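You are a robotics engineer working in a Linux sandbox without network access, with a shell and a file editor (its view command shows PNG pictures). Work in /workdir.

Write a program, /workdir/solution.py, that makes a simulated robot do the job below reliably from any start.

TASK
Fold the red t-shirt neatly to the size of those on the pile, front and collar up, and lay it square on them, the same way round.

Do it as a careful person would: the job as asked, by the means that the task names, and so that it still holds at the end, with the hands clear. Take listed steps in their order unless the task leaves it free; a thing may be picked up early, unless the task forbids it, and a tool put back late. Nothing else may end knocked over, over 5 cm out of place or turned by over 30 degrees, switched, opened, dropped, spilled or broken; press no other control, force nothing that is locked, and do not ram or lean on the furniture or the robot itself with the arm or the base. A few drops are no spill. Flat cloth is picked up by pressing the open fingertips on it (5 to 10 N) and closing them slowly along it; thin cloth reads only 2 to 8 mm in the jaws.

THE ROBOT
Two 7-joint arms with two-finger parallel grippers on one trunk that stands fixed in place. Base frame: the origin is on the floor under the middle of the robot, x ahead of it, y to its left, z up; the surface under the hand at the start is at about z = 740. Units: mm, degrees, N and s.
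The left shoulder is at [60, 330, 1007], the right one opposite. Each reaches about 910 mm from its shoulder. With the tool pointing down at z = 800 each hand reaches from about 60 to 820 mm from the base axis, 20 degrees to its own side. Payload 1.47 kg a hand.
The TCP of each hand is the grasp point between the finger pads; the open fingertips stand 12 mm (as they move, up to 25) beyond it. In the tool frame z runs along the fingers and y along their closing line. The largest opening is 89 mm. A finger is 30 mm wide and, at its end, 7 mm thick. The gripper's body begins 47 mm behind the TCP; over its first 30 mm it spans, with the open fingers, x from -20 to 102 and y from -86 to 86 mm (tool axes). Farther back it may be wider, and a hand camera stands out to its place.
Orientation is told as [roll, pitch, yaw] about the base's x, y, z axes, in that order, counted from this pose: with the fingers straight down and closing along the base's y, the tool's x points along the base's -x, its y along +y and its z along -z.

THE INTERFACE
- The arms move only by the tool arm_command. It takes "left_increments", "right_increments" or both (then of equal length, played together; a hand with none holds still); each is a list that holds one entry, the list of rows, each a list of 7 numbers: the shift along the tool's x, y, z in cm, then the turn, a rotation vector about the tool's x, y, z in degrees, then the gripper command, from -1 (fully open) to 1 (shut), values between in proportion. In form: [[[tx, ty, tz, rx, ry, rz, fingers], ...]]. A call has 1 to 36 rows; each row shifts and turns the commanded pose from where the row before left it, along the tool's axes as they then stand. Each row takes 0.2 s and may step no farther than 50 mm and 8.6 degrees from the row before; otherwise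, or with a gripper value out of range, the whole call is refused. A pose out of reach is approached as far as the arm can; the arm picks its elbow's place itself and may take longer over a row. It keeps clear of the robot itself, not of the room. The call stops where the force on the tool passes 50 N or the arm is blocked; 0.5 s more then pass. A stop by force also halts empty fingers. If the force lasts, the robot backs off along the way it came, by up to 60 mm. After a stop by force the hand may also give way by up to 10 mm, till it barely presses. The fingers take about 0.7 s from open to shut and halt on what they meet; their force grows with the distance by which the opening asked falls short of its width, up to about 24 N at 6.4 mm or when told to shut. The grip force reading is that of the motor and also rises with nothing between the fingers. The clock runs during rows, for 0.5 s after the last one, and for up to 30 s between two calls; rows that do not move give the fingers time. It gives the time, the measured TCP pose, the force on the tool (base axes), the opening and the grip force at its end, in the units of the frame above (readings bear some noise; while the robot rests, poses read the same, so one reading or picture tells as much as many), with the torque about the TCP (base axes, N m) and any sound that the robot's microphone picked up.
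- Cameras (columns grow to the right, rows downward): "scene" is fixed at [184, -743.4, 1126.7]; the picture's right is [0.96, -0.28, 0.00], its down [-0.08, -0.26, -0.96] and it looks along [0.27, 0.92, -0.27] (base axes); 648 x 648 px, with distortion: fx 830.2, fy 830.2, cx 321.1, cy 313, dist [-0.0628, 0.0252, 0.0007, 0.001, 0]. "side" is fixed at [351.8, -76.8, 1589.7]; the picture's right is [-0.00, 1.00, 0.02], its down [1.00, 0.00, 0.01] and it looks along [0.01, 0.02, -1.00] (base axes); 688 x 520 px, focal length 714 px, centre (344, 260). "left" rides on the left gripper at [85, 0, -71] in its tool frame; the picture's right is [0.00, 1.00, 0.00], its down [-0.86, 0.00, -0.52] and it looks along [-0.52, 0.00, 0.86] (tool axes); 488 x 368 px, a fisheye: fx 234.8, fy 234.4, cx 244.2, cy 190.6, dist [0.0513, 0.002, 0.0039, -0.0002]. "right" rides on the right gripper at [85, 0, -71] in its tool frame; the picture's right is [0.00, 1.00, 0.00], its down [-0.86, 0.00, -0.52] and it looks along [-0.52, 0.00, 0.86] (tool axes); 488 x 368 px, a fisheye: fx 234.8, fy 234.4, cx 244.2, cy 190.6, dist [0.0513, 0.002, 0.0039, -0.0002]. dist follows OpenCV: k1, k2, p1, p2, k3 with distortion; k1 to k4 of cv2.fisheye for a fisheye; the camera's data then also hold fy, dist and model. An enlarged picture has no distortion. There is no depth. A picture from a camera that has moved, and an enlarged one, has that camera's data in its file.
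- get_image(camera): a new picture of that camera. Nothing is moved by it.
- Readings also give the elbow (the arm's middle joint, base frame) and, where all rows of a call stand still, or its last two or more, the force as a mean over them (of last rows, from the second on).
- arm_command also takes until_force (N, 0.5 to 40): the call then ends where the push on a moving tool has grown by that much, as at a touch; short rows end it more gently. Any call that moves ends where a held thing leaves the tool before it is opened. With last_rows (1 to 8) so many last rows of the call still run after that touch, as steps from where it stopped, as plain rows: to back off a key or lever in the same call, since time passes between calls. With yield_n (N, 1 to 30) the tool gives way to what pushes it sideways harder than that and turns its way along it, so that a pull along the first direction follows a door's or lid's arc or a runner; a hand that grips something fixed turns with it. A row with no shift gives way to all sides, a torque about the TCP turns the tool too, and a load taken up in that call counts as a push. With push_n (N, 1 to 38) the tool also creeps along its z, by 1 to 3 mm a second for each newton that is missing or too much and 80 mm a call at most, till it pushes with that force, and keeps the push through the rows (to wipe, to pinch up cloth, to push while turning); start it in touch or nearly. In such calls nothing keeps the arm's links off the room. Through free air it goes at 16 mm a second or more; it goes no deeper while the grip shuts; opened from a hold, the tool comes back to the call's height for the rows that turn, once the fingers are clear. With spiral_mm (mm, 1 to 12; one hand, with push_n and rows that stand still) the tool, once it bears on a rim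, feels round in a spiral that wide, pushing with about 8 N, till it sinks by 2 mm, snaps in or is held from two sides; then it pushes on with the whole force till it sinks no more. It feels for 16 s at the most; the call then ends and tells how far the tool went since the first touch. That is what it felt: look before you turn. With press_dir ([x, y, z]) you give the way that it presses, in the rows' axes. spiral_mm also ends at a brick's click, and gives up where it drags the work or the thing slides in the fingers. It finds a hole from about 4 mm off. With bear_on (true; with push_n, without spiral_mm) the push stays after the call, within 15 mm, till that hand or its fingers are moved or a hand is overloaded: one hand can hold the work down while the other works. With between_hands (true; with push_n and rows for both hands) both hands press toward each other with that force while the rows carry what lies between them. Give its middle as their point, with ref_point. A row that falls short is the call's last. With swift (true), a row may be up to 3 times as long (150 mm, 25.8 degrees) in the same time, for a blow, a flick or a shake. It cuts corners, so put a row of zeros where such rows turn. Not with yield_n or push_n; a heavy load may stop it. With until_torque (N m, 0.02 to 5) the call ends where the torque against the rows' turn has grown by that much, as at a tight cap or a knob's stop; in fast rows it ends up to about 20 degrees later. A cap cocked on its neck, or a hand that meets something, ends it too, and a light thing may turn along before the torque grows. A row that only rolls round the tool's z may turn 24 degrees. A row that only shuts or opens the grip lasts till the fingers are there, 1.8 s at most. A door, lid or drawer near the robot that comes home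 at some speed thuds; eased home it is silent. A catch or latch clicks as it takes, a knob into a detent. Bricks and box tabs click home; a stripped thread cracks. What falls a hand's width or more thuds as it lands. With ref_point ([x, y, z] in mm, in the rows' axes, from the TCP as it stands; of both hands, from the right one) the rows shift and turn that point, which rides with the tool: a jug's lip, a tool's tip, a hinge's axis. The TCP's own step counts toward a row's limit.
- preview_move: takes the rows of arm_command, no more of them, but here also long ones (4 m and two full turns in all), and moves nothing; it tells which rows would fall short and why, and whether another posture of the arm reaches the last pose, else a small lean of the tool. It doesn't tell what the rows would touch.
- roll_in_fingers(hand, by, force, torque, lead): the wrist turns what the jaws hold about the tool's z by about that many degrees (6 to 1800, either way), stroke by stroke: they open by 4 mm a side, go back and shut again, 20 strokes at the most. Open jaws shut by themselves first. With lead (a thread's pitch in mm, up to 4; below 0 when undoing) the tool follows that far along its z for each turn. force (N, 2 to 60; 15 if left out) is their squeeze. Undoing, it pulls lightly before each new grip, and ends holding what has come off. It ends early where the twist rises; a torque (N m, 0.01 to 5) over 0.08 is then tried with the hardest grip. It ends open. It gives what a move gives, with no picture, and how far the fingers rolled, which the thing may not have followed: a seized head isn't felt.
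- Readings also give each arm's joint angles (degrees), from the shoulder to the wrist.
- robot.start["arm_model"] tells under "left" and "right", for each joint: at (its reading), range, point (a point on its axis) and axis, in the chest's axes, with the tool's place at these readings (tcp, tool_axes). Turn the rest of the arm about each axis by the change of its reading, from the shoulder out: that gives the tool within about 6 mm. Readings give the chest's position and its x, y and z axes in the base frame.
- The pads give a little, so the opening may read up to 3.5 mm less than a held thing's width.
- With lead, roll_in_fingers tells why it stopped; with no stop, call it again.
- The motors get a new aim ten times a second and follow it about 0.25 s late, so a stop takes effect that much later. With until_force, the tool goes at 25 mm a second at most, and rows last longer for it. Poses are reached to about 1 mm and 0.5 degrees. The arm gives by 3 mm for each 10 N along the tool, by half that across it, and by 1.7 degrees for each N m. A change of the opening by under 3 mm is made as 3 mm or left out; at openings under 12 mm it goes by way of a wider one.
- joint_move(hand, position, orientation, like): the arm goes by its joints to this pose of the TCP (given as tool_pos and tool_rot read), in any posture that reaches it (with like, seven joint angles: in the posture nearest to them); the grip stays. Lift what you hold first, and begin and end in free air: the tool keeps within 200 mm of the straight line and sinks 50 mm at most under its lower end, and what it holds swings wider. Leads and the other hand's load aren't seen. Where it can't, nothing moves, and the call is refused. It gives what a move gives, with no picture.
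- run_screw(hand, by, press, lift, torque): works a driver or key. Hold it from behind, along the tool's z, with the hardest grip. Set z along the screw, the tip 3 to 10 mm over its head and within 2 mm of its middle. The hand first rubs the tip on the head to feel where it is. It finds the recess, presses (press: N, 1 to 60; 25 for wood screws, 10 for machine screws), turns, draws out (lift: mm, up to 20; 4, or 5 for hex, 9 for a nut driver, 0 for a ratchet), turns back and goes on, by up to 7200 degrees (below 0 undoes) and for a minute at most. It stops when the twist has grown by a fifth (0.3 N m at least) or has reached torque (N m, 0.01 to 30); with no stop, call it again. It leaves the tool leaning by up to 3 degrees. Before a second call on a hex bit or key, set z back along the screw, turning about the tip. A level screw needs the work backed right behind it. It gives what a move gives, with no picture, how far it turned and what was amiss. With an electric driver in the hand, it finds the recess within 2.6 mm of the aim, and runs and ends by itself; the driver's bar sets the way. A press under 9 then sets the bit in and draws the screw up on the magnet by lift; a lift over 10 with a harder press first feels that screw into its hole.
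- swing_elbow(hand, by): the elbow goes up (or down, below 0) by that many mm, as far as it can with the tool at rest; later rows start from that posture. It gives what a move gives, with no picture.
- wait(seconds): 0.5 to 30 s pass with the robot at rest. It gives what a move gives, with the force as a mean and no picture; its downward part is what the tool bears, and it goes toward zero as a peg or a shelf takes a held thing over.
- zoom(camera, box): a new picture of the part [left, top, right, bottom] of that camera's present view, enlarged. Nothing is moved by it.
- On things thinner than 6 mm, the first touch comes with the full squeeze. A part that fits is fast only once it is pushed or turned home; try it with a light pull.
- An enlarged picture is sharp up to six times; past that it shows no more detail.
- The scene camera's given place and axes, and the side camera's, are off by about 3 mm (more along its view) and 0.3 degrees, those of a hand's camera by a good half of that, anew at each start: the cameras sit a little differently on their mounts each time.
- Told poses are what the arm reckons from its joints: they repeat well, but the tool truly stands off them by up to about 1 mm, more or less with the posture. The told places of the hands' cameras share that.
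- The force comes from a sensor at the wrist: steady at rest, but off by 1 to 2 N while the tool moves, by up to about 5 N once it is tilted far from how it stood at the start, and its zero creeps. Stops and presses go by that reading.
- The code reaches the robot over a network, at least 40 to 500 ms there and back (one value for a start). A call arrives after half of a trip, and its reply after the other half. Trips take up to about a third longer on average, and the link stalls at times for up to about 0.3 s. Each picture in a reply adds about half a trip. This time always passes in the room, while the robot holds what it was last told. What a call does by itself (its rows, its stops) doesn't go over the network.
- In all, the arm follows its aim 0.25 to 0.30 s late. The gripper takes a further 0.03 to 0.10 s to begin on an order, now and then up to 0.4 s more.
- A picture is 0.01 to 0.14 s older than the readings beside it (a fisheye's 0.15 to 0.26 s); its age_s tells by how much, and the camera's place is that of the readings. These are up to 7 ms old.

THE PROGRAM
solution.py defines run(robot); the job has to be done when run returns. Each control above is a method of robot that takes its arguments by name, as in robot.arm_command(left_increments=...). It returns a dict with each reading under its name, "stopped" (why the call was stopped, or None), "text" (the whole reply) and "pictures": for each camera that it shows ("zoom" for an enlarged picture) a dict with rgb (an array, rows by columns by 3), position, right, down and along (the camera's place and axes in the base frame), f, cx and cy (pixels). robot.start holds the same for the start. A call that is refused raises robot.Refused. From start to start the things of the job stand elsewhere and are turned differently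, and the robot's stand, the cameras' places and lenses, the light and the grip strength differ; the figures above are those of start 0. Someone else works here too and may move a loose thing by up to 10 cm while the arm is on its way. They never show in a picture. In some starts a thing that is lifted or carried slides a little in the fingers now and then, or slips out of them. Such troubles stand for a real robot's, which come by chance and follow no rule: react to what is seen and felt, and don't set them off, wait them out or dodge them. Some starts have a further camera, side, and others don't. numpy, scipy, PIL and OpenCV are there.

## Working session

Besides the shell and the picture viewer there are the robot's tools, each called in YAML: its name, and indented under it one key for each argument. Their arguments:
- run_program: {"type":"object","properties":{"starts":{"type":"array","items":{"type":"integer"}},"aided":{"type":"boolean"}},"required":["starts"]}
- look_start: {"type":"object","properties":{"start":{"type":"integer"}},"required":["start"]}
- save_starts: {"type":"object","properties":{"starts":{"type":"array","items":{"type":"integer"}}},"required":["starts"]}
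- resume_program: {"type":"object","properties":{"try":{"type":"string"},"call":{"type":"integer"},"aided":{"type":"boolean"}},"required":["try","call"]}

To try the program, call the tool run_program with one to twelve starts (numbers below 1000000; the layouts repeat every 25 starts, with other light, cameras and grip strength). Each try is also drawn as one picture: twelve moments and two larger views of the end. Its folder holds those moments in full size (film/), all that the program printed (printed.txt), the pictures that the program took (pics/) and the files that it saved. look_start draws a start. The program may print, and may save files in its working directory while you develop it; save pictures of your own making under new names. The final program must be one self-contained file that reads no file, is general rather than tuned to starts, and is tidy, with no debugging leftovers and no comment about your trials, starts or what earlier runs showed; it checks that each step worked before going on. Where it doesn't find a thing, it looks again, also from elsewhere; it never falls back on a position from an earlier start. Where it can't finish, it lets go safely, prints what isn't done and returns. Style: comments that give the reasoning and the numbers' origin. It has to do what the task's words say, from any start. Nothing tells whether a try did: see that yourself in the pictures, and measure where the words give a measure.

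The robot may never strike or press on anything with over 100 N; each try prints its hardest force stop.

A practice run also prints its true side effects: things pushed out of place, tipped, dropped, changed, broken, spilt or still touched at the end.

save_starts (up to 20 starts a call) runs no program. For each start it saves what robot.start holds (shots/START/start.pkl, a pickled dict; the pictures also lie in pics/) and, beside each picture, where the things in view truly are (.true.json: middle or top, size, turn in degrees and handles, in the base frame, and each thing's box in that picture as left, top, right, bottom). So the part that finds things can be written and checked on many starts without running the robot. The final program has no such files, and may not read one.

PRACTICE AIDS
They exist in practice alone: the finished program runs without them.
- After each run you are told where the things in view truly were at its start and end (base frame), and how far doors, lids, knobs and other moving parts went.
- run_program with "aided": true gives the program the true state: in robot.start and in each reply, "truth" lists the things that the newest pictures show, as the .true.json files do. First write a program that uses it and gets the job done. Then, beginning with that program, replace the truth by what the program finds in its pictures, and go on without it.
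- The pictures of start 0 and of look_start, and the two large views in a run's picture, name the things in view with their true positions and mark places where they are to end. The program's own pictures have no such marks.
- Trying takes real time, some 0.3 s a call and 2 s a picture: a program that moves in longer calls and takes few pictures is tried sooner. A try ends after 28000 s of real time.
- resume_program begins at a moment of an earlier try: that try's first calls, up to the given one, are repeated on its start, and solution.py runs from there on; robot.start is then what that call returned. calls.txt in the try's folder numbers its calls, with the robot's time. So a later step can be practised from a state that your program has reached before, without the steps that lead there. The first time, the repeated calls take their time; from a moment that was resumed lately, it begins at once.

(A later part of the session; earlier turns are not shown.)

View /workdir/tmp/s.png

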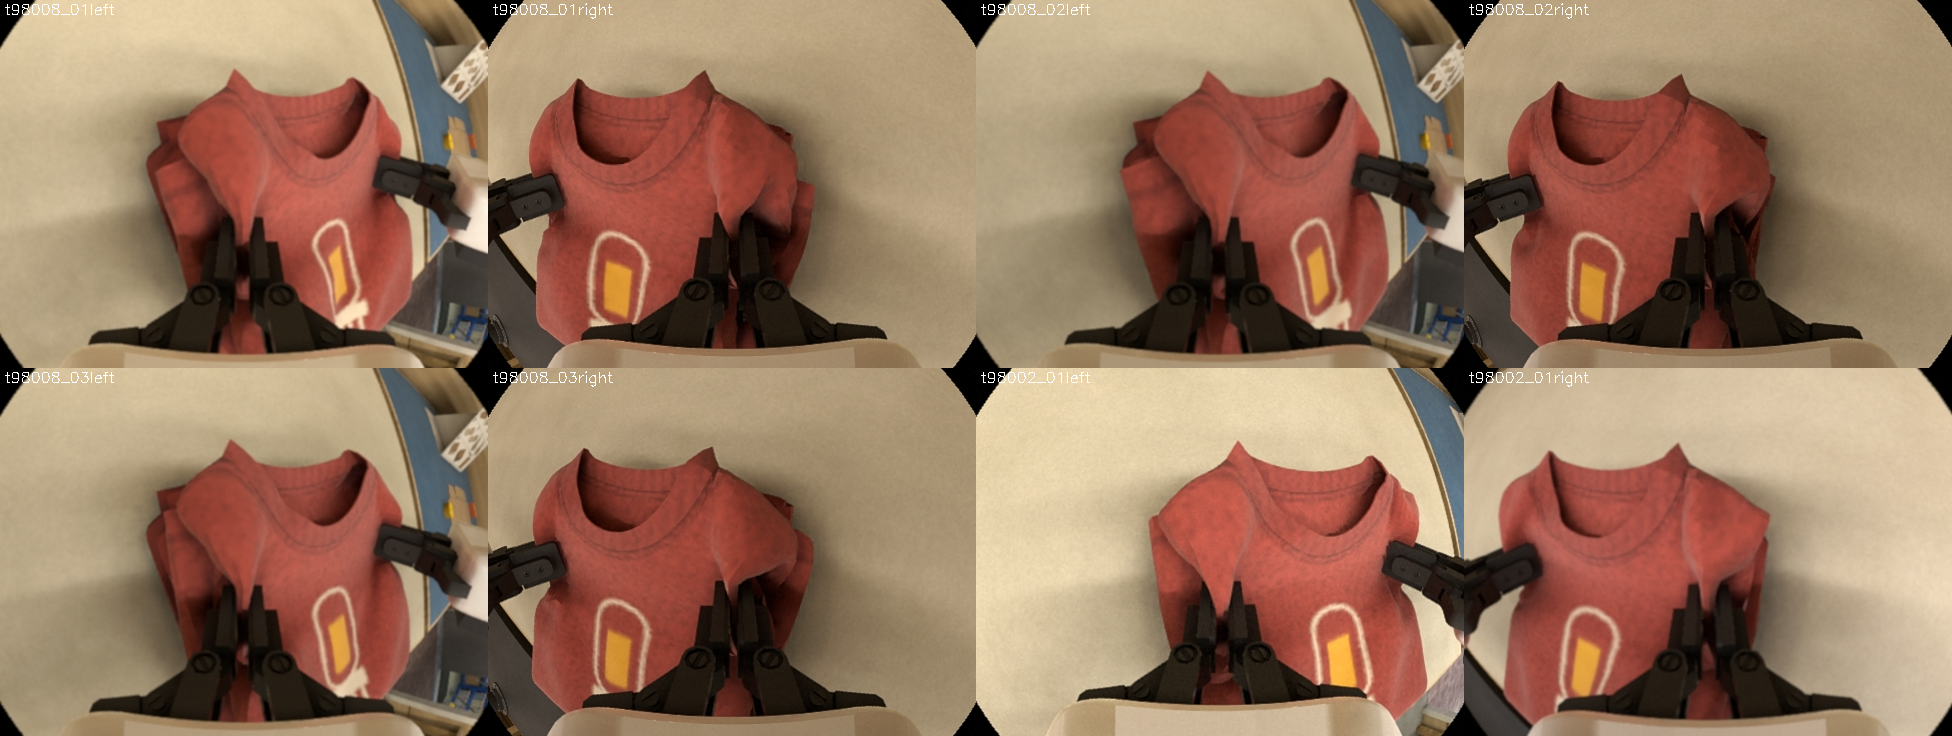

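```bash
cd /workdir && cat tmp/w3.py; for r in 019 020 021 022 023 024 025 026; do python tmp/w3.py $r | cut -c1-210; done
```

```text
import sys,glob,re
# w3.py RUN : hold widths, half span and tension from the strip's pinch on
for d in sorted(glob.glob(f'runs/{sys.argv[1]}_*'),key=lambda d:int(d.split('start')[1])):
    L=open(d+'/log.txt').read().split('\n'); ks=[i for i,l in enumerate(L) if l.startswith('STRIP')]
    if not ks: print(d,'no strip'); continue
    for k in ks:
        out=[]
        for l in L[k:]:
            if 'arm_c' not in l: continue
            w=list(map(float,re.findall(r'w=([\d.]+)',l))); F=[eval(x) for x in re.findall(r'F=(\[.*?\])',l)]; p=[eval(x) for x in re.findall(r'\| (\[.*?\])',l)]
            if w[0]>20:
                if out: break
                continue
            out.append(f"{w[0]}/{w[1]} T{(F[1][1]-F[0][1])/2:.0f}"+(f" h{((p[0][0]-p[1][0])**2+(p[0][1]-p[1][1])**2)**.5/2:.0f}" if not out else ''))
        print(d[9:].ljust(11),' '.join(re.findall(r': ([^,}]+)',L[0])),'|',' | '.join(out))
runs/019_start26 no strip
runs/019_start39 no strip
runs/019_start42 no strip
runs/019_start50 no strip
runs/019_start60 no strip
runs/019_start70 no strip
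runs/019_start72 no strip
runs/019_start83 no strip
start1000   84 44 | 6.8/6.0 T-0 h47 | 6.8/6.0 T-0 | 6.8/6.0 T-0 | 6.8/6.0 T-0 | 6.8/6.0 T4 | 6.8/6.0 T4
start2001   84 44 | 6.4/6.4 T-0 h47 | 6.4/6.4 T-0 | 6.4/6.4 T-0 | 6.4/6.4 T3 | 6.4/6.1 T3
start3002   81 50 | 7.2/6.8 T0 h47 | 7.2/6.8 T0 | 7.2/6.8 T0 | 7.2/6.8 T4 | 7.2/6.8 T5
start4006   84 44 | 6.0/6.4 T0 h47 | 6.0/6.4 T0 | 6.0/6.4 T0 | 6.0/6.4 T3 | 5.2/6.4 T3
start5008   84 44 | 6.4/6.1 T0 h46 | 6.4/6.1 T1 | 6.4/6.1 T1 | 6.4/6.1 T4 | 6.4/6.1 T4
start6010   81 50 | 6.3/6.3 T-2 h47 | 6.3/6.3 T-2 | 6.3/6.3 T-2 | 6.3/6.3 T-2 | 6.3/6.9 T5 | 6.3/7.3 T7
start7011   84 44 | 6.1/6.1 T0 h48 | 6.1/6.1 T1 | 6.1/6.1 T1 | 5.1/5.1 T4 | 5.1/5.1 T5
start8013   84 44 | 5.2/6.0 T-1 h48 | 5.2/6.0 T-0 | 5.2/6.0 T-1 | 5.2/6.0 T-1 | 5.2/5.2 T4 | 5.2/5.2 T4
start9015   81 50 | 6.5/2.4 T2 h48 | 6.5/2.4 T2 | 6.5/2.4 T2 | 6.5/2.4 T2 | 5.9/2.4 T2
start10020  84 44 | 6.8/4.4 T-2 h47 | 6.4/4.4 T-1 | 6.4/4.4 T-1 | 6.8/4.4 T1 | 6.4/4.4 T1
start20022  81 50 | 6.4/5.3 T-1 h47 | 6.4/5.3 T-1 | 6.4/5.3 T-1 | 6.4/5.3 T3 | 6.4/5.3 T4
start30024  84 44 | 6.7/6.1 T0 h48 | 6.7/6.1 T0 | 6.7/6.1 T0 | 6.7/6.1 T3 | 6.7/6.4 T4
start40008  86 44 8 72 79 | 7.7/6.4 T2 h73 | 6.8/5.9 T1 | 6.4/5.9 T-0 | 6.4/5.9 T-0 | 6.4/5.5 T-0 | 6.4/5.5 T-0 | 6.4/5.5 T1 | 6.4/5.5 T1 | 6.8/5.5 T1
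start41011  91 34 6 79 85 | 7.1/6.5 T1 h86 | 4.1/6.5 T0 | 4.1/5.1 T-1 | 4.1/4.8 T-1 | 4.1/4.8 T-1 | 4.1/4.8 T-1 | 4.1/4.8 T0 | 4.1/4.8 T0 | 4.1/4.8 T-0
start42015  91 34 12 74 80 | 6.5/7.1 T-2 h81 | 6.5/6.5 T0 | 6.1/6.5 T-0 | 4.8/6.5 T-0 | 4.8/6.1 T0 | 4.8/6.1 T0 | 4.8/6.1 T-0 | 4.8/6.1 T-0 | 4.8/6.1 T0
start43017  91 34 12 74 80 | 4.1/6.7 T-2 h82
start43017  91 34 12 74 80 | 4.1/5.5 T-2 h76
start43017  91 34 12 74 80 | 4.1/6.1 T-2 h71 | 4.1/6.1 T-0 | 4.1/6.1 T0 | 4.1/6.1 T0 | 4.1/5.5 T0 | 4.1/5.5 T0 | 4.1/5.5 T1 | 4.1/5.5 T1 | 4.1/5.5 T1
start44022  91 34 6 79 85 | 6.6/6.3 T0 h82 | 4.9/5.9 T0 | 4.5/5.2 T-0 | 4.5/5.2 T0 | 4.5/5.2 T0 | 4.5/5.2 T-0 | 4.5/5.2 T1 | 4.5/4.9 T1 | 4.5/4.9 T1
start45000  84 44 0 74 81 | 8.1/7.5 T5 h78 | 7.3/7.3 T3 | 6.8/6.8 T0 | 6.8/6.8 T-0 | 6.8/6.8 T0 | 6.8/6.8 T0 | 6.8/6.8 T0 | 6.8/7.3 T3 | 6.8/7.3 T3 | 6.8/7.3 T3
start46010  84 44 0 74 81 | 8.0/8.0 T6 h77 | 7.5/7.2 T5 | 7.2/6.5 T0 | 7.2/6.5 T0 | 6.8/6.5 T0 | 6.8/6.5 T0 | 6.8/6.5 T0 | 7.2/6.5 T4 | 7.2/6.8 T6 | 7.5/7.2 T6
start47013  84 44 0 74 81 | 7.0/7.4 T5 h78 | 6.6/7.0 T3 | 6.2/6.6 T1 | 6.2/6.6 T1 | 6.2/6.2 T1 | 6.2/6.2 T1 | 6.2/6.2 T1 | 6.2/6.6 T4 | 6.2/6.6 T4 | 6.2/6.6 T4
start48001  91 34 6 79 85 | 5.3/6.0 T1 h84
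start48001  91 34 6 79 85 | 6.0/6.0 T1 h79 | 5.6/6.0 T1 | 5.6/5.6 T-1 | 5.3/5.6 T-0 | 5.3/5.6 T-1 | 5.3/5.6 T-1 | 4.8/5.6 T2 | 4.8/5.6 T2 | 4.8/5.6 T3
start49003  91 34 6 79 85 | 6.2/6.2 T1 h82 | 5.1/5.9 T0 | 4.7/5.1 T0 | 4.7/5.1 T0 | 4.7/5.1 T0 | 4.7/5.1 T0 | 4.7/5.1 T1 | 4.7/5.1 T1 | 4.7/5.1 T1
start50020  91 34 6 79 85 | 6.5/6.7 T0 h85 | 6.5/6.5 T-0 | 6.0/6.0 T-1 | 6.0/6.0 T-0 | 5.5/6.0 T-1 | 5.5/6.0 T-1 | 5.5/5.5 T0 | 5.5/5.5 T0 | 5.3/5.5 T-0
start51024  86 44 8 72 79 | 8.0/6.1 T3 h79 | 6.7/4.8 T1 | 6.7/4.8 T2 | 6.7/4.8 T1 | 6.3/4.8 T2 | 6.3/4.8 T2 | 6.3/4.4 T2 | 6.3/4.4 T2 | 6.7/4.4 T3
start52000  (22 [(0 | 7.3/7.9 T6 h76 | 7.3/7.6 T4 | 6.3/7.3 T-1 | 6.3/6.9 T-1 | 6.3/6.9 T0 | 6.3/6.9 T0 | 6.3/6.9 T0 | 6.3/7.3 T3 | 6.3/6.9 T-0 | 6.3/6.9 T-0 | 6.3/6.9 T-0 | 6.3/7.3 T4 | 5.9/6.9 T-0 | 5.9/6.9 T
start53000  (22 [(0 | 6.8/8.6 T6 h79 | 6.8/8.3 T3 | 6.5/7.6 T0 | 6.5/7.6 T0 | 6.5/7.6 T0 | 6.5/7.6 T-0 | 6.5/7.6 T-0 | 6.5/7.6 T3 | 6.1/7.6 T0 | 6.1/7.6 T0 | 6.1/7.6 T0 | 6.1/7.6 T4 | 5.0/7.2 T-0 | 5.0/7.2 T-0 
start54010  (22 [(0 | 6.8/6.8 T5 h80 | 6.8/6.5 T2 | 6.5/6.0 T-1 | 6.5/6.0 T-1 | 6.5/6.0 T-1 | 6.5/6.0 T-1 | 6.5/6.0 T-1 | 6.5/6.0 T2 | 6.0/6.0 T-1 | 6.0/6.0 T-1 | 6.0/6.0 T-1 | 6.0/6.0 T2 | 6.0/5.2 T-0 | 6.0/5.
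start55013  (22 [(0 | 7.5/7.2 T5 h79 | 7.2/6.7 T3 | 6.7/6.4 T0 | 6.7/6.4 T-0 | 6.7/6.4 T0 | 6.7/6.4 T0 | 6.7/6.4 T-0 | 6.7/6.4 T3 | 6.4/6.4 T-0 | 6.4/6.4 T0 | 6.4/6.4 T-0 | 6.4/6.4 T3 | 6.4/6.4 T0 | 6.4/6.4 T0 
start56003  (22 [(0 | 7.6/7.6 T6 h76 | 7.6/7.2 T4 | 6.8/6.8 T0 | 6.5/6.8 T-0 | 6.5/6.8 T0 | 6.5/6.8 T0 | 6.5/6.8 T4 | 5.0/6.5 T0 | 5.0/6.5 T-0 | 5.0/6.8 T5 | 4.7/6.5 T0 | 4.7/6.5 T-0 | 4.7/6.5 T5 | 4.3/6.5 T0 |
start57005  (22 [(0 | 7.5/6.5 T5 h78 | 7.3/6.5 T3 | 6.8/6.0 T1 | 6.8/6.0 T1 | 6.5/5.2 T1 | 6.5/5.2 T1 | 6.8/4.7 T4 | 6.5/4.7 T1 | 6.5/4.7 T1 | 6.5/4.7 T4 | 6.5/4.7 T1 | 6.5/4.7 T1 | 6.5/4.7 T4 | 6.5/4.7 T1 | 6.
start58009  (22 [(0 | 7.6/7.2 T6 h79 | 7.2/6.8 T3 | 6.8/6.5 T0 | 6.8/6.5 T0 | 6.8/6.1 T0 | 6.8/6.1 T0 | 6.8/6.5 T4 | 6.8/6.1 T0 | 6.8/6.1 T0 | 6.8/6.1 T2 | 6.5/5.3 T0 | 6.5/5.3 T0 | 6.8/5.3 T3 | 6.5/5.3 T0 | 6.
start59012  (22 [(0 | 7.9/6.8 T6 h78 | 7.9/5.9 T3 | 7.3/5.3 T-1 | 7.3/5.3 T-0 | 7.3/5.3 T-1 | 7.3/5.3 T-1 | 7.3/5.3 T4 | 7.3/5.3 T-1 | 7.3/5.3 T-1 | 7.3/5.3 T4 | 7.3/5.3 T-1 | 7.3/5.3 T-1 | 7.3/5.3 T4 | 6.8/4.8
start60016  (22 [(0 | 6.4/6.7 T6 h76 | 6.4/6.4 T4 | 6.1/6.1 T0 | 6.1/6.1 T-0 | 6.1/5.1 T0 | 6.1/5.1 T0 | 6.4/5.1 T6 | 6.1/5.1 T-0 | 6.1/5.1 T0 | 6.1/5.1 T5 | 5.1/5.1 T0 | 5.1/5.1 T-0 | 5.1/5.1 T6 | 5.1/5.1 T0 |
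start61021  (22 [(0 | 7.2/7.2 T5 h74 | 6.7/6.7 T4 | 6.4/6.1 T-0 | 6.4/4.9 T-0 | 6.1/4.9 T-0 | 6.1/4.9 T-0 | 6.4/4.9 T4 | 6.1/4.9 T-0 | 6.1/4.9 T-0 | 6.1/4.9 T4 | 5.2/4.9 T-0 | 5.2/4.9 T-0 | 5.2/4.9 T4 | 5.2/4.3
start62011  (22 [(0 | 6.7/8.0 T5 h78 | 6.4/7.2 T3 | 6.4/6.7 T0 | 6.1/6.7 T-0 | 6.1/6.7 T-0 | 6.1/6.7 T-0 | 5.1/6.7 T4 | 5.1/6.7 T-0 | 5.1/6.7 T-0 | 5.1/6.7 T-0 | 5.1/6.7 T4 | 4.8/6.7 T-0 | 4.8/6.7 T-0 | 4.8/6.7
start63015  (22 [(0 | 7.3/6.4 T5 h78 | 6.7/5.9 T2 | 6.4/5.3 T0 | 6.4/5.3 T0 | 6.4/5.3 T0 | 6.4/5.3 T0 | 6.4/5.3 T3 | 5.9/4.8 T0 | 5.9/4.8 T0 | 5.9/4.8 T2 | 4.8/4.8 T0 | 4.8/4.8 T0 | 4.8/4.8 T3 | 4.5/4.5 T0 | 4.
start64000  32 62 None | 6.8/7.6 T6 h77 | 6.8/7.6 T3 | 6.0/6.8 T-0 | 6.0/6.8 T-0 | 6.0/6.8 T-0 | 6.0/6.8 T-0 | 6.0/6.8 T-0 | 6.0/6.8 T4 | 6.0/6.5 T5 | 6.0/6.5 T5
start65010  32 62 None | 8.7/8.4 T6 h77 | 8.1/8.1 T2 | 7.5/7.5 T0 | 7.5/7.2 T0 | 7.5/7.2 T0 | 7.5/7.2 T0 | 7.5/7.2 T0 | 7.5/6.7 T3 | 7.5/6.7 T4 | 8.1/6.7 T4
start66013  32 62 None | 8.0/8.0 T6 h77 | 7.2/7.6 T3 | 6.8/6.8 T-0 | 6.8/6.8 T0 | 6.4/6.8 T0 | 6.4/6.8 T-0 | 6.4/6.8 T0 | 6.4/6.4 T3 | 6.4/6.4 T3 | 6.4/6.4 T4
start67011  24 56 None | 6.7/6.7 T6 h77 | 6.7/6.4 T4 | 6.4/6.1 T-0 | 6.4/6.1 T-1 | 6.4/6.1 T-0 | 6.4/6.1 T-0 | 6.4/5.5 T4 | 6.1/5.5 T-0 | 6.1/5.5 T-0 | 6.1/5.5 T5 | 6.1/5.5 T5 | 6.1/5.5 T6
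start68005  24 56 'back' | 7.7/7.7 T5 h80 | 7.2/7.2 T2 | 6.7/6.7 T-0 | 6.4/6.4 T-0 | 6.4/6.4 T-0 | 6.4/6.4 T2 | 6.4/6.4 T2
start68005  24 56 'back' | 7.2/7.2 T3 h74 | 6.7/7.2 T2 | 6.1/6.7 T-1 | 6.1/6.4 T-0 | 6.1/6.4 T-0 | 6.1/6.4 T-1 | 6.1/6.4 T4 | 4.8/6.1 T-1 | 4.8/6.1 T-1 | 4.8/6.1 T5 | 4.8/6.1 T6 | 4.8/6.4 T7
start69012  32 50 'back' | 7.2/6.9 T5 h81 | 6.3/6.3 T2 | 6.3/6.3 T-0 | 6.3/6.3 T0 | 6.3/6.0 T0 | 6.3/6.3 T2 | 6.3/6.3 T2
start69012  32 50 'back' | 7.5/7.5 T6 h73 | 7.2/6.9 T6 | 6.9/6.9 T0 | 6.9/6.3 T0 | 6.9/6.9 T0 | 6.9/6.9 T0 | 6.9/6.9 T5 | 6.9/6.9 T8 | 7.2/7.2 T8
start70016  32 50 'slip' | 6.9/6.9 T6 h80 | 6.3/6.3 T3 | 6.3/5.9 T-1 | 6.3/5.9 T-1 | 6.3/30.4 T-1 | 6.3/0.0 T-0 | 6.3/0.0 T-0 | 6.3/0.0 T-0 | 5.9/0.0 T-1
start70016  32 50 'slip' | 
start71002  32 50 None | 6.8/7.2 T5 h80 | 6.5/6.8 T3 | 6.5/6.5 T-0 | 6.5/6.5 T-0 | 6.5/6.5 T-0 | 6.5/6.5 T-0 | 6.5/6.5 T3 | 6.1/6.5 T4 | 6.1/6.5 T4
start72004  32 62 None | 7.2/6.8 T6 h77 | 7.2/6.5 T3 | 6.5/6.1 T0 | 6.1/6.1 T-0 | 6.1/5.3 T0 | 6.1/5.3 T-0 | 5.3/5.3 T5 | 4.9/5.3 T6 | 4.9/5.3 T7
start73006  32 62 None | 6.7/6.4 T4 h83 | 6.4/6.1 T1 | 6.4/4.8 T1 | 6.4/4.8 T0 | 6.1/4.8 T1 | 6.1/4.8 T1 | 6.1/4.8 T1 | 5.1/4.8 T1 | 5.1/4.8 T2
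start74018  32 50 None | 7.2/6.3 T6 h81 | 6.9/4.8 T3 | 6.3/4.8 T0 | 6.3/4.8 T0 | 6.3/4.8 T0 | 6.3/4.8 T0 | 6.3/4.8 T3 | 6.0/4.8 T0 | 6.0/4.8 T0 | 6.0/4.8 T3 | 6.0/4.8 T3 | 6.0/4.8 T3
start75024  32 50 None | 6.7/6.4 T6 h81 | 6.4/4.8 T2 | 6.1/4.8 T0 | 6.1/4.8 T0 | 5.1/4.8 T0 | 5.1/4.8 T0 | 5.1/4.8 T2 | 5.1/4.5 T2 | 5.1/4.5 T3
start76000   | 6.8/7.2 T5 h79 | 6.8/6.8 T2 | 6.5/6.5 T-1 | 6.5/6.5 T0 | 6.5/6.5 T-0 | 6.5/6.5 T-0 | 6.5/6.5 T-0 | 5.9/6.5 T3 | 5.9/6.5 T3 | 5.9/6.5 T4 | 5.2/5.9 T0 | 5.2/5.9 T-0 | 5.2/5.9 T-0 | 4.9/5.9 T3 | 4.9
start77000   | 6.9/6.9 T5 h84 | 6.0/6.0 T1 | 4.8/5.1 T1 | 4.8/5.1 T1 | 4.8/5.1 T2 | 4.8/5.1 T1 | 4.8/5.1 T2 | 4.8/5.1 T2 | 4.8/5.1 T2 | 4.5/5.1 T2 | 4.5/4.8 T1 | 4.5/4.8 T1 | 4.5/4.8 T2 | 4.5/4.8 T2 | 4.5/4.8 T
start78010   | 7.1/6.4 T5 h80 | 6.9/6.0 T2 | 6.4/5.2 T-1 | 6.4/5.2 T-0 | 6.4/5.2 T-1 | 6.4/5.2 T-1 | 6.4/5.2 T-1 | 6.4/5.2 T3 | 6.4/4.8 T3 | 6.4/4.8 T2 | 6.0/4.8 T-1 | 6.0/4.8 T-1 | 6.0/4.8 T-1 | 6.0/4.8 T2 | 6
start79013   | 7.6/8.4 T6 h78 | 6.4/7.6 T2 | 6.0/6.8 T-2 | 5.2/6.8 T-2 | 5.2/6.8 T-2 | 5.2/6.8 T-2 | 5.2/6.8 T-2 | 4.8/6.8 T2 | 4.8/6.8 T3 | 4.8/6.4 T2 | 4.4/6.0 T-2 | 4.4/6.0 T-2 | 4.4/6.0 T-2 | 4.4/6.0 T1 | 4
start80011   | 6.3/5.9 T6 h80 | 5.9/5.6 T3 | 5.3/5.6 T-0 | 5.3/5.6 T-0 | 5.3/5.3 T-0 | 5.3/5.3 T-0 | 5.3/5.3 T-0 | 5.3/5.3 T3 | 5.3/5.3 T4 | 5.0/5.3 T3 | 5.0/5.3 T-0 | 5.0/5.3 T-0 | 5.0/5.3 T-0 | 5.0/5.3 T2 | 4
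start81024   | 8.1/6.8 T5 h78 | 7.8/6.5 T3 | 7.1/5.9 T-0 | 7.1/5.9 T-0 | 7.1/5.9 T0 | 7.1/5.9 T0 | 7.1/5.9 T-0 | 7.1/5.3 T3 | 7.1/5.3 T4 | 7.1/4.7 T4 | 6.8/4.7 T0 | 6.8/4.7 T0 | 6.8/4.7 T-0 | 6.8/4.7 T3 | 6.8/4
start82006   | 7.5/7.5 T6 h74 | 7.2/6.7 T5 | 6.7/6.1 T-1 | 6.7/6.1 T-1 | 6.7/6.1 T-1 | 6.7/6.1 T-2 | 6.7/6.4 T4 | 7.2/6.7 T6 | 6.7/6.4 T5 | 6.4/4.9 T-1 | 6.4/4.9 T-1 | 6.7/4.9 T4 | 6.7/5.2 T6 | 6.7/4.9 T5 | 6.4
start83022   | 6.8/7.6 T6 h78 | 6.4/7.2 T3 | 6.0/6.8 T0 | 6.0/6.8 T0 | 6.0/6.8 T0 | 6.0/6.8 T0 | 6.0/6.8 T4 | 6.0/6.8 T5 | 6.0/6.8 T3 | 5.2/6.4 T0 | 5.2/6.4 T0 | 5.2/6.4 T4 | 5.2/6.8 T4 | 4.8/6.4 T4 | 4.8/6.4 T
start84007   | 7.6/7.3 T5 h75 | 7.3/6.7 T4 | 7.3/6.4 T0 | 7.3/6.4 T0 | 7.3/5.9 T0 | 7.3/5.9 T0 | 7.3/6.4 T6 | 7.3/6.4 T6 | 7.3/6.4 T7 | 6.7/5.9 T0 | 6.7/5.9 T0 | 7.3/5.3 T4 | 7.3/5.3 T7 | 7.3/5.3 T7 | 6.7/5.3 T
start85014   | 6.8/6.4 T4 h79 | 6.4/6.0 T2 | 6.4/6.0 T-0 | 6.0/5.6 T0 | 6.0/5.2 T-0 | 6.0/5.2 T-0 | 6.0/5.2 T3 | 6.0/5.2 T3 | 4.8/5.2 T4 | 4.8/5.2 T-0 | 4.8/5.2 T-0 | 4.8/5.2 T2 | 4.8/4.8 T4 | 4.4/4.8 T4 | 4.4/
start86019   | 6.4/6.0 T4 h80 | 6.4/5.2 T2 | 5.2/5.2 T2 | 5.2/5.2 T1 | 5.2/5.2 T2 | 5.2/5.2 T2 | 5.2/5.2 T3 | 5.2/5.2 T3 | 4.8/4.8 T3 | 4.8/4.8 T1 | 4.8/4.8 T1 | 4.8/4.8 T3 | 4.8/4.8 T4 | 4.8/4.8 T2 | 4.4/4.8 T
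start87023   | 7.6/7.2 T5 h76 | 7.2/6.8 T4 | 6.8/6.5 T-0 | 6.8/6.5 T-0 | 6.8/6.5 T-1 | 6.8/6.5 T-1 | 6.8/6.5 T5 | 7.2/6.5 T6 | 6.8/6.5 T6 | 6.5/6.0 T-1 | 6.5/6.0 T-0 | 6.5/5.2 T4 | 6.5/5.2 T5 | 6.0/4.8 T4 | 4.8
start88000  0 'pat' | 6.8/6.8 T4 h82 | 6.5/6.5 T1 | 6.5/6.5 T-1 | 6.5/6.1 T-0 | 6.5/6.1 T-0 | 6.5/6.1 T-0 | 6.5/6.1 T-0 | 6.1/6.1 T2 | 6.1/6.5 T2
start88000  0 'pat' | 6.8/6.8 T4 h82 | 6.5/6.5 T1 | 6.5/6.5 T-1 | 6.5/6.1 T-0 | 6.5/6.1 T-0 | 6.5/6.1 T-0 | 6.5/6.1 T-0 | 6.1/6.1 T2 | 6.1/6.5 T2
start89010  0 'pat' | 7.6/7.6 T6 h76 | 7.2/7.2 T5 | 6.4/6.8 T0 | 6.4/6.8 T-0 | 6.4/6.8 T0 | 6.4/6.8 T0 | 6.4/6.8 T0 | 6.4/6.8 T4 | 6.8/7.2 T6
start90003  10 'stroke' | 6.8/6.8 T5 h84 | 6.4/6.0 T1 | 6.4/6.0 T0 | 6.4/6.0 T0 | 6.4/6.0 T0 | 6.4/6.0 T0 | 6.4/5.2 T1 | 6.4/5.2 T1 | 6.4/5.2 T0 | 6.0/5.2 T0 | 6.0/5.2 T-0 | 6.0/4.8 T1 | 6.0/4.8 T1
start91005  10 'pat' | 8.0/7.2 T5 h79 | 7.6/6.8 T3 | 7.2/6.4 T-0 | 7.2/6.4 T-0 | 7.2/6.4 T-0 | 7.2/6.4 T-0 | 7.2/6.4 T2 | 7.2/6.4 T3
start92009  0 'pat' | 7.2/7.2 T5 h80 | 6.8/6.8 T2 | 6.0/6.4 T-0 | 6.0/6.8 T0 | 6.0/6.4 T-0 | 6.0/6.4 T0 | 6.0/6.8 T3 | 6.0/6.8 T4
start93012  0 'pat' | 7.4/7.0 T6 h77 | 6.6/6.6 T2 | 6.2/6.2 T-1 | 6.2/6.2 T-1 | 6.2/6.2 T-1 | 6.2/6.2 T-1 | 6.2/6.2 T3 | 6.2/6.2 T3
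start94016  0 'pat' | 7.2/6.7 T5 h79 | 7.2/6.7 T3 | 6.7/6.4 T0 | 6.7/6.4 T0 | 6.7/6.4 T0 | 6.7/6.4 T0 | 6.7/6.4 T3 | 6.7/6.4 T3
start95021  0 'pat' | 7.0/7.0 T6 h76 | 7.0/6.6 T4 | 6.6/6.2 T1 | 6.6/6.2 T0 | 6.6/6.2 T1 | 6.6/6.2 T1 | 6.6/6.2 T4 | 7.0/6.6 T4
start96001  0 'pat' | 6.9/6.4 T4 h82 | 6.4/6.4 T1 | 6.0/6.0 T0 | 6.0/6.0 T0 | 6.0/6.0 T0 | 6.0/6.0 T0 | 5.2/5.2 T1 | 5.2/5.2 T2
start97020  0 'pat' | 7.6/6.8 T6 h79 | 6.8/6.4 T3 | 6.8/6.0 T-1 | 6.4/6.0 T-0 | 6.4/6.0 T-0 | 6.4/6.0 T-0 | 6.4/6.0 T4 | 6.8/6.0 T3 | 6.4/6.0 T4 | 6.4/6.0 T-1 | 6.4/6.0 T-1 | 6.4/5.2 T3 | 6.4/5.2 T3
start98000  'BCA' | 5.9/7.0 T6 h79 | 4.8/6.7 T2 | 4.8/6.3 T-1 | 4.8/6.3 T-1 | 4.8/6.3 T-1 | 4.8/6.3 T-0 | 4.8/6.3 T-0 | 4.8/6.3 T3 | 4.8/6.3 T4
start98002  'BCA' | 7.2/6.7 T5 h79 | 6.4/6.4 T1 | 6.1/6.1 T0 | 6.1/6.1 T0 | 6.1/6.1 T0 | 6.1/6.1 T0 | 6.1/6.1 T1 | 6.1/6.1 T2
start98004  'BCA' | 7.3/6.9 T6 h79 | 7.3/6.3 T2 | 6.9/5.9 T0 | 6.9/5.9 T0 | 6.9/5.9 T0 | 6.9/5.9 T0 | 6.9/5.9 T2 | 6.3/5.9 T3
start98008  'BCA' | 6.8/6.0 T5 h80 | 6.5/5.3 T2 | 6.5/4.8 T1 | 6.0/4.8 T2 | 6.0/4.8 T1 | 6.0/4.8 T1 | 6.0/4.8 T4 | 6.0/4.8 T4 | 6.0/4.4 T4 | 6.0/4.4 T2 | 6.0/4.4 T1 | 6.0/4.4 T4 | 6.0/4.4 T4 | 6.0/4.1 T4 | 5.3/
start98011  'ABC' | 6.5/6.1 T5 h79 | 6.5/6.1 T2 | 5.0/5.0 T0 | 5.0/5.0 T0 | 5.0/5.0 T0 | 5.0/5.0 T0 | 5.0/5.0 T0 | 5.0/5.0 T3 | 5.0/5.0 T3
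start98013  'ABC' | 6.8/7.5 T6 h77 | 6.4/7.2 T3 | 6.0/6.8 T-0 | 5.2/6.8 T-0 | 5.2/6.8 T-0 | 5.2/6.8 T0 | 5.2/6.8 T0 | 4.8/7.2 T3 | 4.8/7.2 T4
start98015  'CAB' | 7.6/6.8 T5 h80 | 7.2/6.4 T3 | 7.2/4.8 T0 | 7.2/4.8 T0 | 7.2/4.8 T0 | 7.2/4.8 T0 | 7.2/4.8 T3 | 7.2/4.4 T3
start98017  'BCA' | 7.3/6.6 T5 h80 | 6.6/5.9 T2 | 6.6/5.9 T-0 | 6.3/5.9 T-0 | 6.3/5.2 T-1 | 6.3/5.2 T-1 | 6.3/5.2 T2 | 6.6/5.2 T3
start98018  'CAB' | 7.6/7.2 T4 h82 | 7.2/6.8 T0 | 6.8/6.5 T-1 | 6.8/6.5 T-1 | 6.8/6.1 T-1 | 6.8/6.1 T-1 | 6.8/6.1 T-0 | 6.8/5.1 T1
start98022  'CAB' | 7.3/8.2 T6 h77 | 6.9/7.9 T4 | 6.3/7.6 T-0 | 6.3/7.6 T0 | 6.3/7.6 T-0 | 6.3/7.6 T-0 | 6.3/7.3 T4 | 6.3/7.3 T5
start98023  'CAB' | 8.1/7.6 T6 h79 | 7.6/7.3 T3 | 7.3/6.8 T-1 | 7.3/6.8 T-1 | 6.8/6.8 T-1 | 6.8/6.8 T-1 | 7.3/6.8 T2 | 7.3/6.8 T4
start98024  'BCA' | 7.3/6.7 T6 h77 | 6.7/6.4 T3 | 6.4/5.3 T0 | 6.4/5.3 T-0 | 6.4/5.3 T-0 | 6.4/5.3 T0 | 6.4/5.3 T-0 | 6.4/4.8 T3 | 6.4/4.8 T4
```

```bash
cd /workdir && ls runs/026_start98008/pics/*.png | xargs -n1 basename | tr '\n' ' '; cat tmp/m2.py; grep -E "SHIRT|push" runs/026_start98008/log.txt | cut -c1-200
```

```text
000_left.png 000_right.png 000_scene.png 000_side.png 005_left.png 006_right.png 011_left.png 012_right.png 029_left.png 030_right.png 035_left.png 036_right.png 054_left.png 055_right.png 058_right.png 062_right.png 065_right.png 070_left.png 071_right.png 087_left.png 088_right.png 097_left.png 098_right.png 099_left.png 100_right.png 110_left.png 111_right.png 112_left.png 113_right.png 123_left.png 124_right.png 125_left.png 126_right.png 133_right.png 134_right.png 138_right.png 139_zoom.png 142_right.png 143_zoom.png 161_right.png 162_right.png 166_right.png 167_zoom.png 170_right.png 171_zoom.png 192_right.png 193_right.png 196_right.png 197_zoom.png 201_right.png 202_zoom.png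 216_right.png 217_right.png 221_right.png 222_zoom.png 225_right.png 226_zoom.png 228_right.png 230_left.png import pickle,cv2,glob,numpy as np,sys
# m2.py glob cams ncol
ims=[]
for f in sorted(sum([glob.glob(g) for g in sys.argv[1].split(',')],[])):
    s=pickle.load(open(f,'rb'))
    for c in sys.argv[2].split(','):
        if c not in s['pics']: continue
        im=s['pics'][c]['rgb']; k=min(480/im.shape[1],365/im.shape[0]); im=cv2.resize(im,None,fx=k,fy=k,interpolation=cv2.INTER_AREA); t=np.zeros((365,480,3),np.uint8); t[:im.shape[0],:im.shape[1]]=im; cv2.putText(t,f[5:].replace('/snap','')[:-4]+' '+c,(3,14),0,.5,(0,255,255),1); ims.append(t)
n=int(sys.argv[3]) if len(sys.argv)>3 else 4
while len(ims)%n: ims.append(ims[0]*0)
cv2.imwrite('tmp/s.png',np.vstack([np.hstack(ims[i:i+n]) for i in range(0,len(ims),n)])[:,:,::-1])
SHIRT [272.2, 35.0] 5.9 () {'hem': [[-2.7, 180.2], [-0.2, -184.9]], 'neck': [482.5, 1.4]}
13 arm_c 4 push t=18.7 real=33  | [305.0, -62.4, 766.6] w=40.5 F=[-0.7, 0.5, 5.3] | [744.8, -28.2, 770.5] w=40.0 F=[-1.5, -0.7, 3.8] 
14 arm_c 4 push t=20.1 real=47  | [305.1, -62.5, 766.5] w=40.5 F=[-1.1, 0.4, 7.0] | [746.2, -27.8, 770.0] w=40.5 F=[-2.3, -0.7, 7.0] 
15 arm_c 4 push t=22.9 real=82  | [306.3, -63.3, 767.1] w=3.6 F=[0.0, 0.0, 8.5] | [746.9, -28.9, 771.0] w=3.2 F=[-0.8, -1.8, 6.5] 
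SHIRT [275.9, -25.4] 6.3 (-1,) {'hem': [[-1.3, 177.6], [7.7, -22.6]], 'neck': [482.2, 1.1]}
32 arm_c 4 push t=51.9 real=225  | [722.1, 132.5, 770.3] w=40.0 F=[0.1, -0.6, 2.8] | [287.2, 70.9, 766.9] w=40.5 F=[-0.6, -1.5, 5.7] 
33 arm_c 4 push t=53.3 real=238  | [724.0, 132.3, 769.6] w=40.0 F=[-1.1, -0.5, 7.0] | [287.1, 70.9, 766.9] w=40.5 F=[-0.2, -1.3, 5.9] 
34 arm_c 4 push t=56.5 real=271  | [725.0, 131.5, 770.5] w=3.2 F=[-1.3, -0.8, 7.7] | [288.3, 71.4, 767.6] w=3.6 F=[1.0, -0.8, 6.5] 
SHIRT [273.9, -25.9] 7.1 (1, -1) {'hem': [[6.1, 23.4], [9.3, -23.4]], 'neck': [480.4, 4.8]}
60 arm_c 4 push t=93.7 real=438  | [659.7, 106.8, 769.1] w=44.0 F=[-0.2, -0.9, 1.3] | [680.7, -61.4, 769.7] w=44.0 F=[0.0, -0.1, 1.5] 
61 arm_c 4 push t=95.1 real=457  | [660.4, 106.1, 767.5] w=44.0 F=[-1.6, -0.9, 5.6] | [681.2, -60.1, 768.3] w=44.0 F=[-1.3, 0.0, 6.3] 
62 arm_c 4 push t=102.1 real=564  | [661.2, 101.7, 768.7] w=6.8 F=[0.8, -5.1, 7.7] | [681.1, -56.5, 769.5] w=6.0 F=[-0.8, 4.2, 6.8] 
```

```bash
cd /workdir && python - <<'E'
import cv2,numpy as np
d='runs/026_start98008/pics/'
ims=[cv2.resize(cv2.imread(d+f+'.png'),None,fx=1.3,fy=1.3,interpolation=cv2.INTER_CUBIC) for f in ('054_left','055_right','070_left','071_right','087_left','088_right')]
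cv2.imwrite('tmp/s.png',np.vstack([np.hstack(ims[i:i+2]) for i in (0,2,4)]))
E
```

```text
(no output)
```

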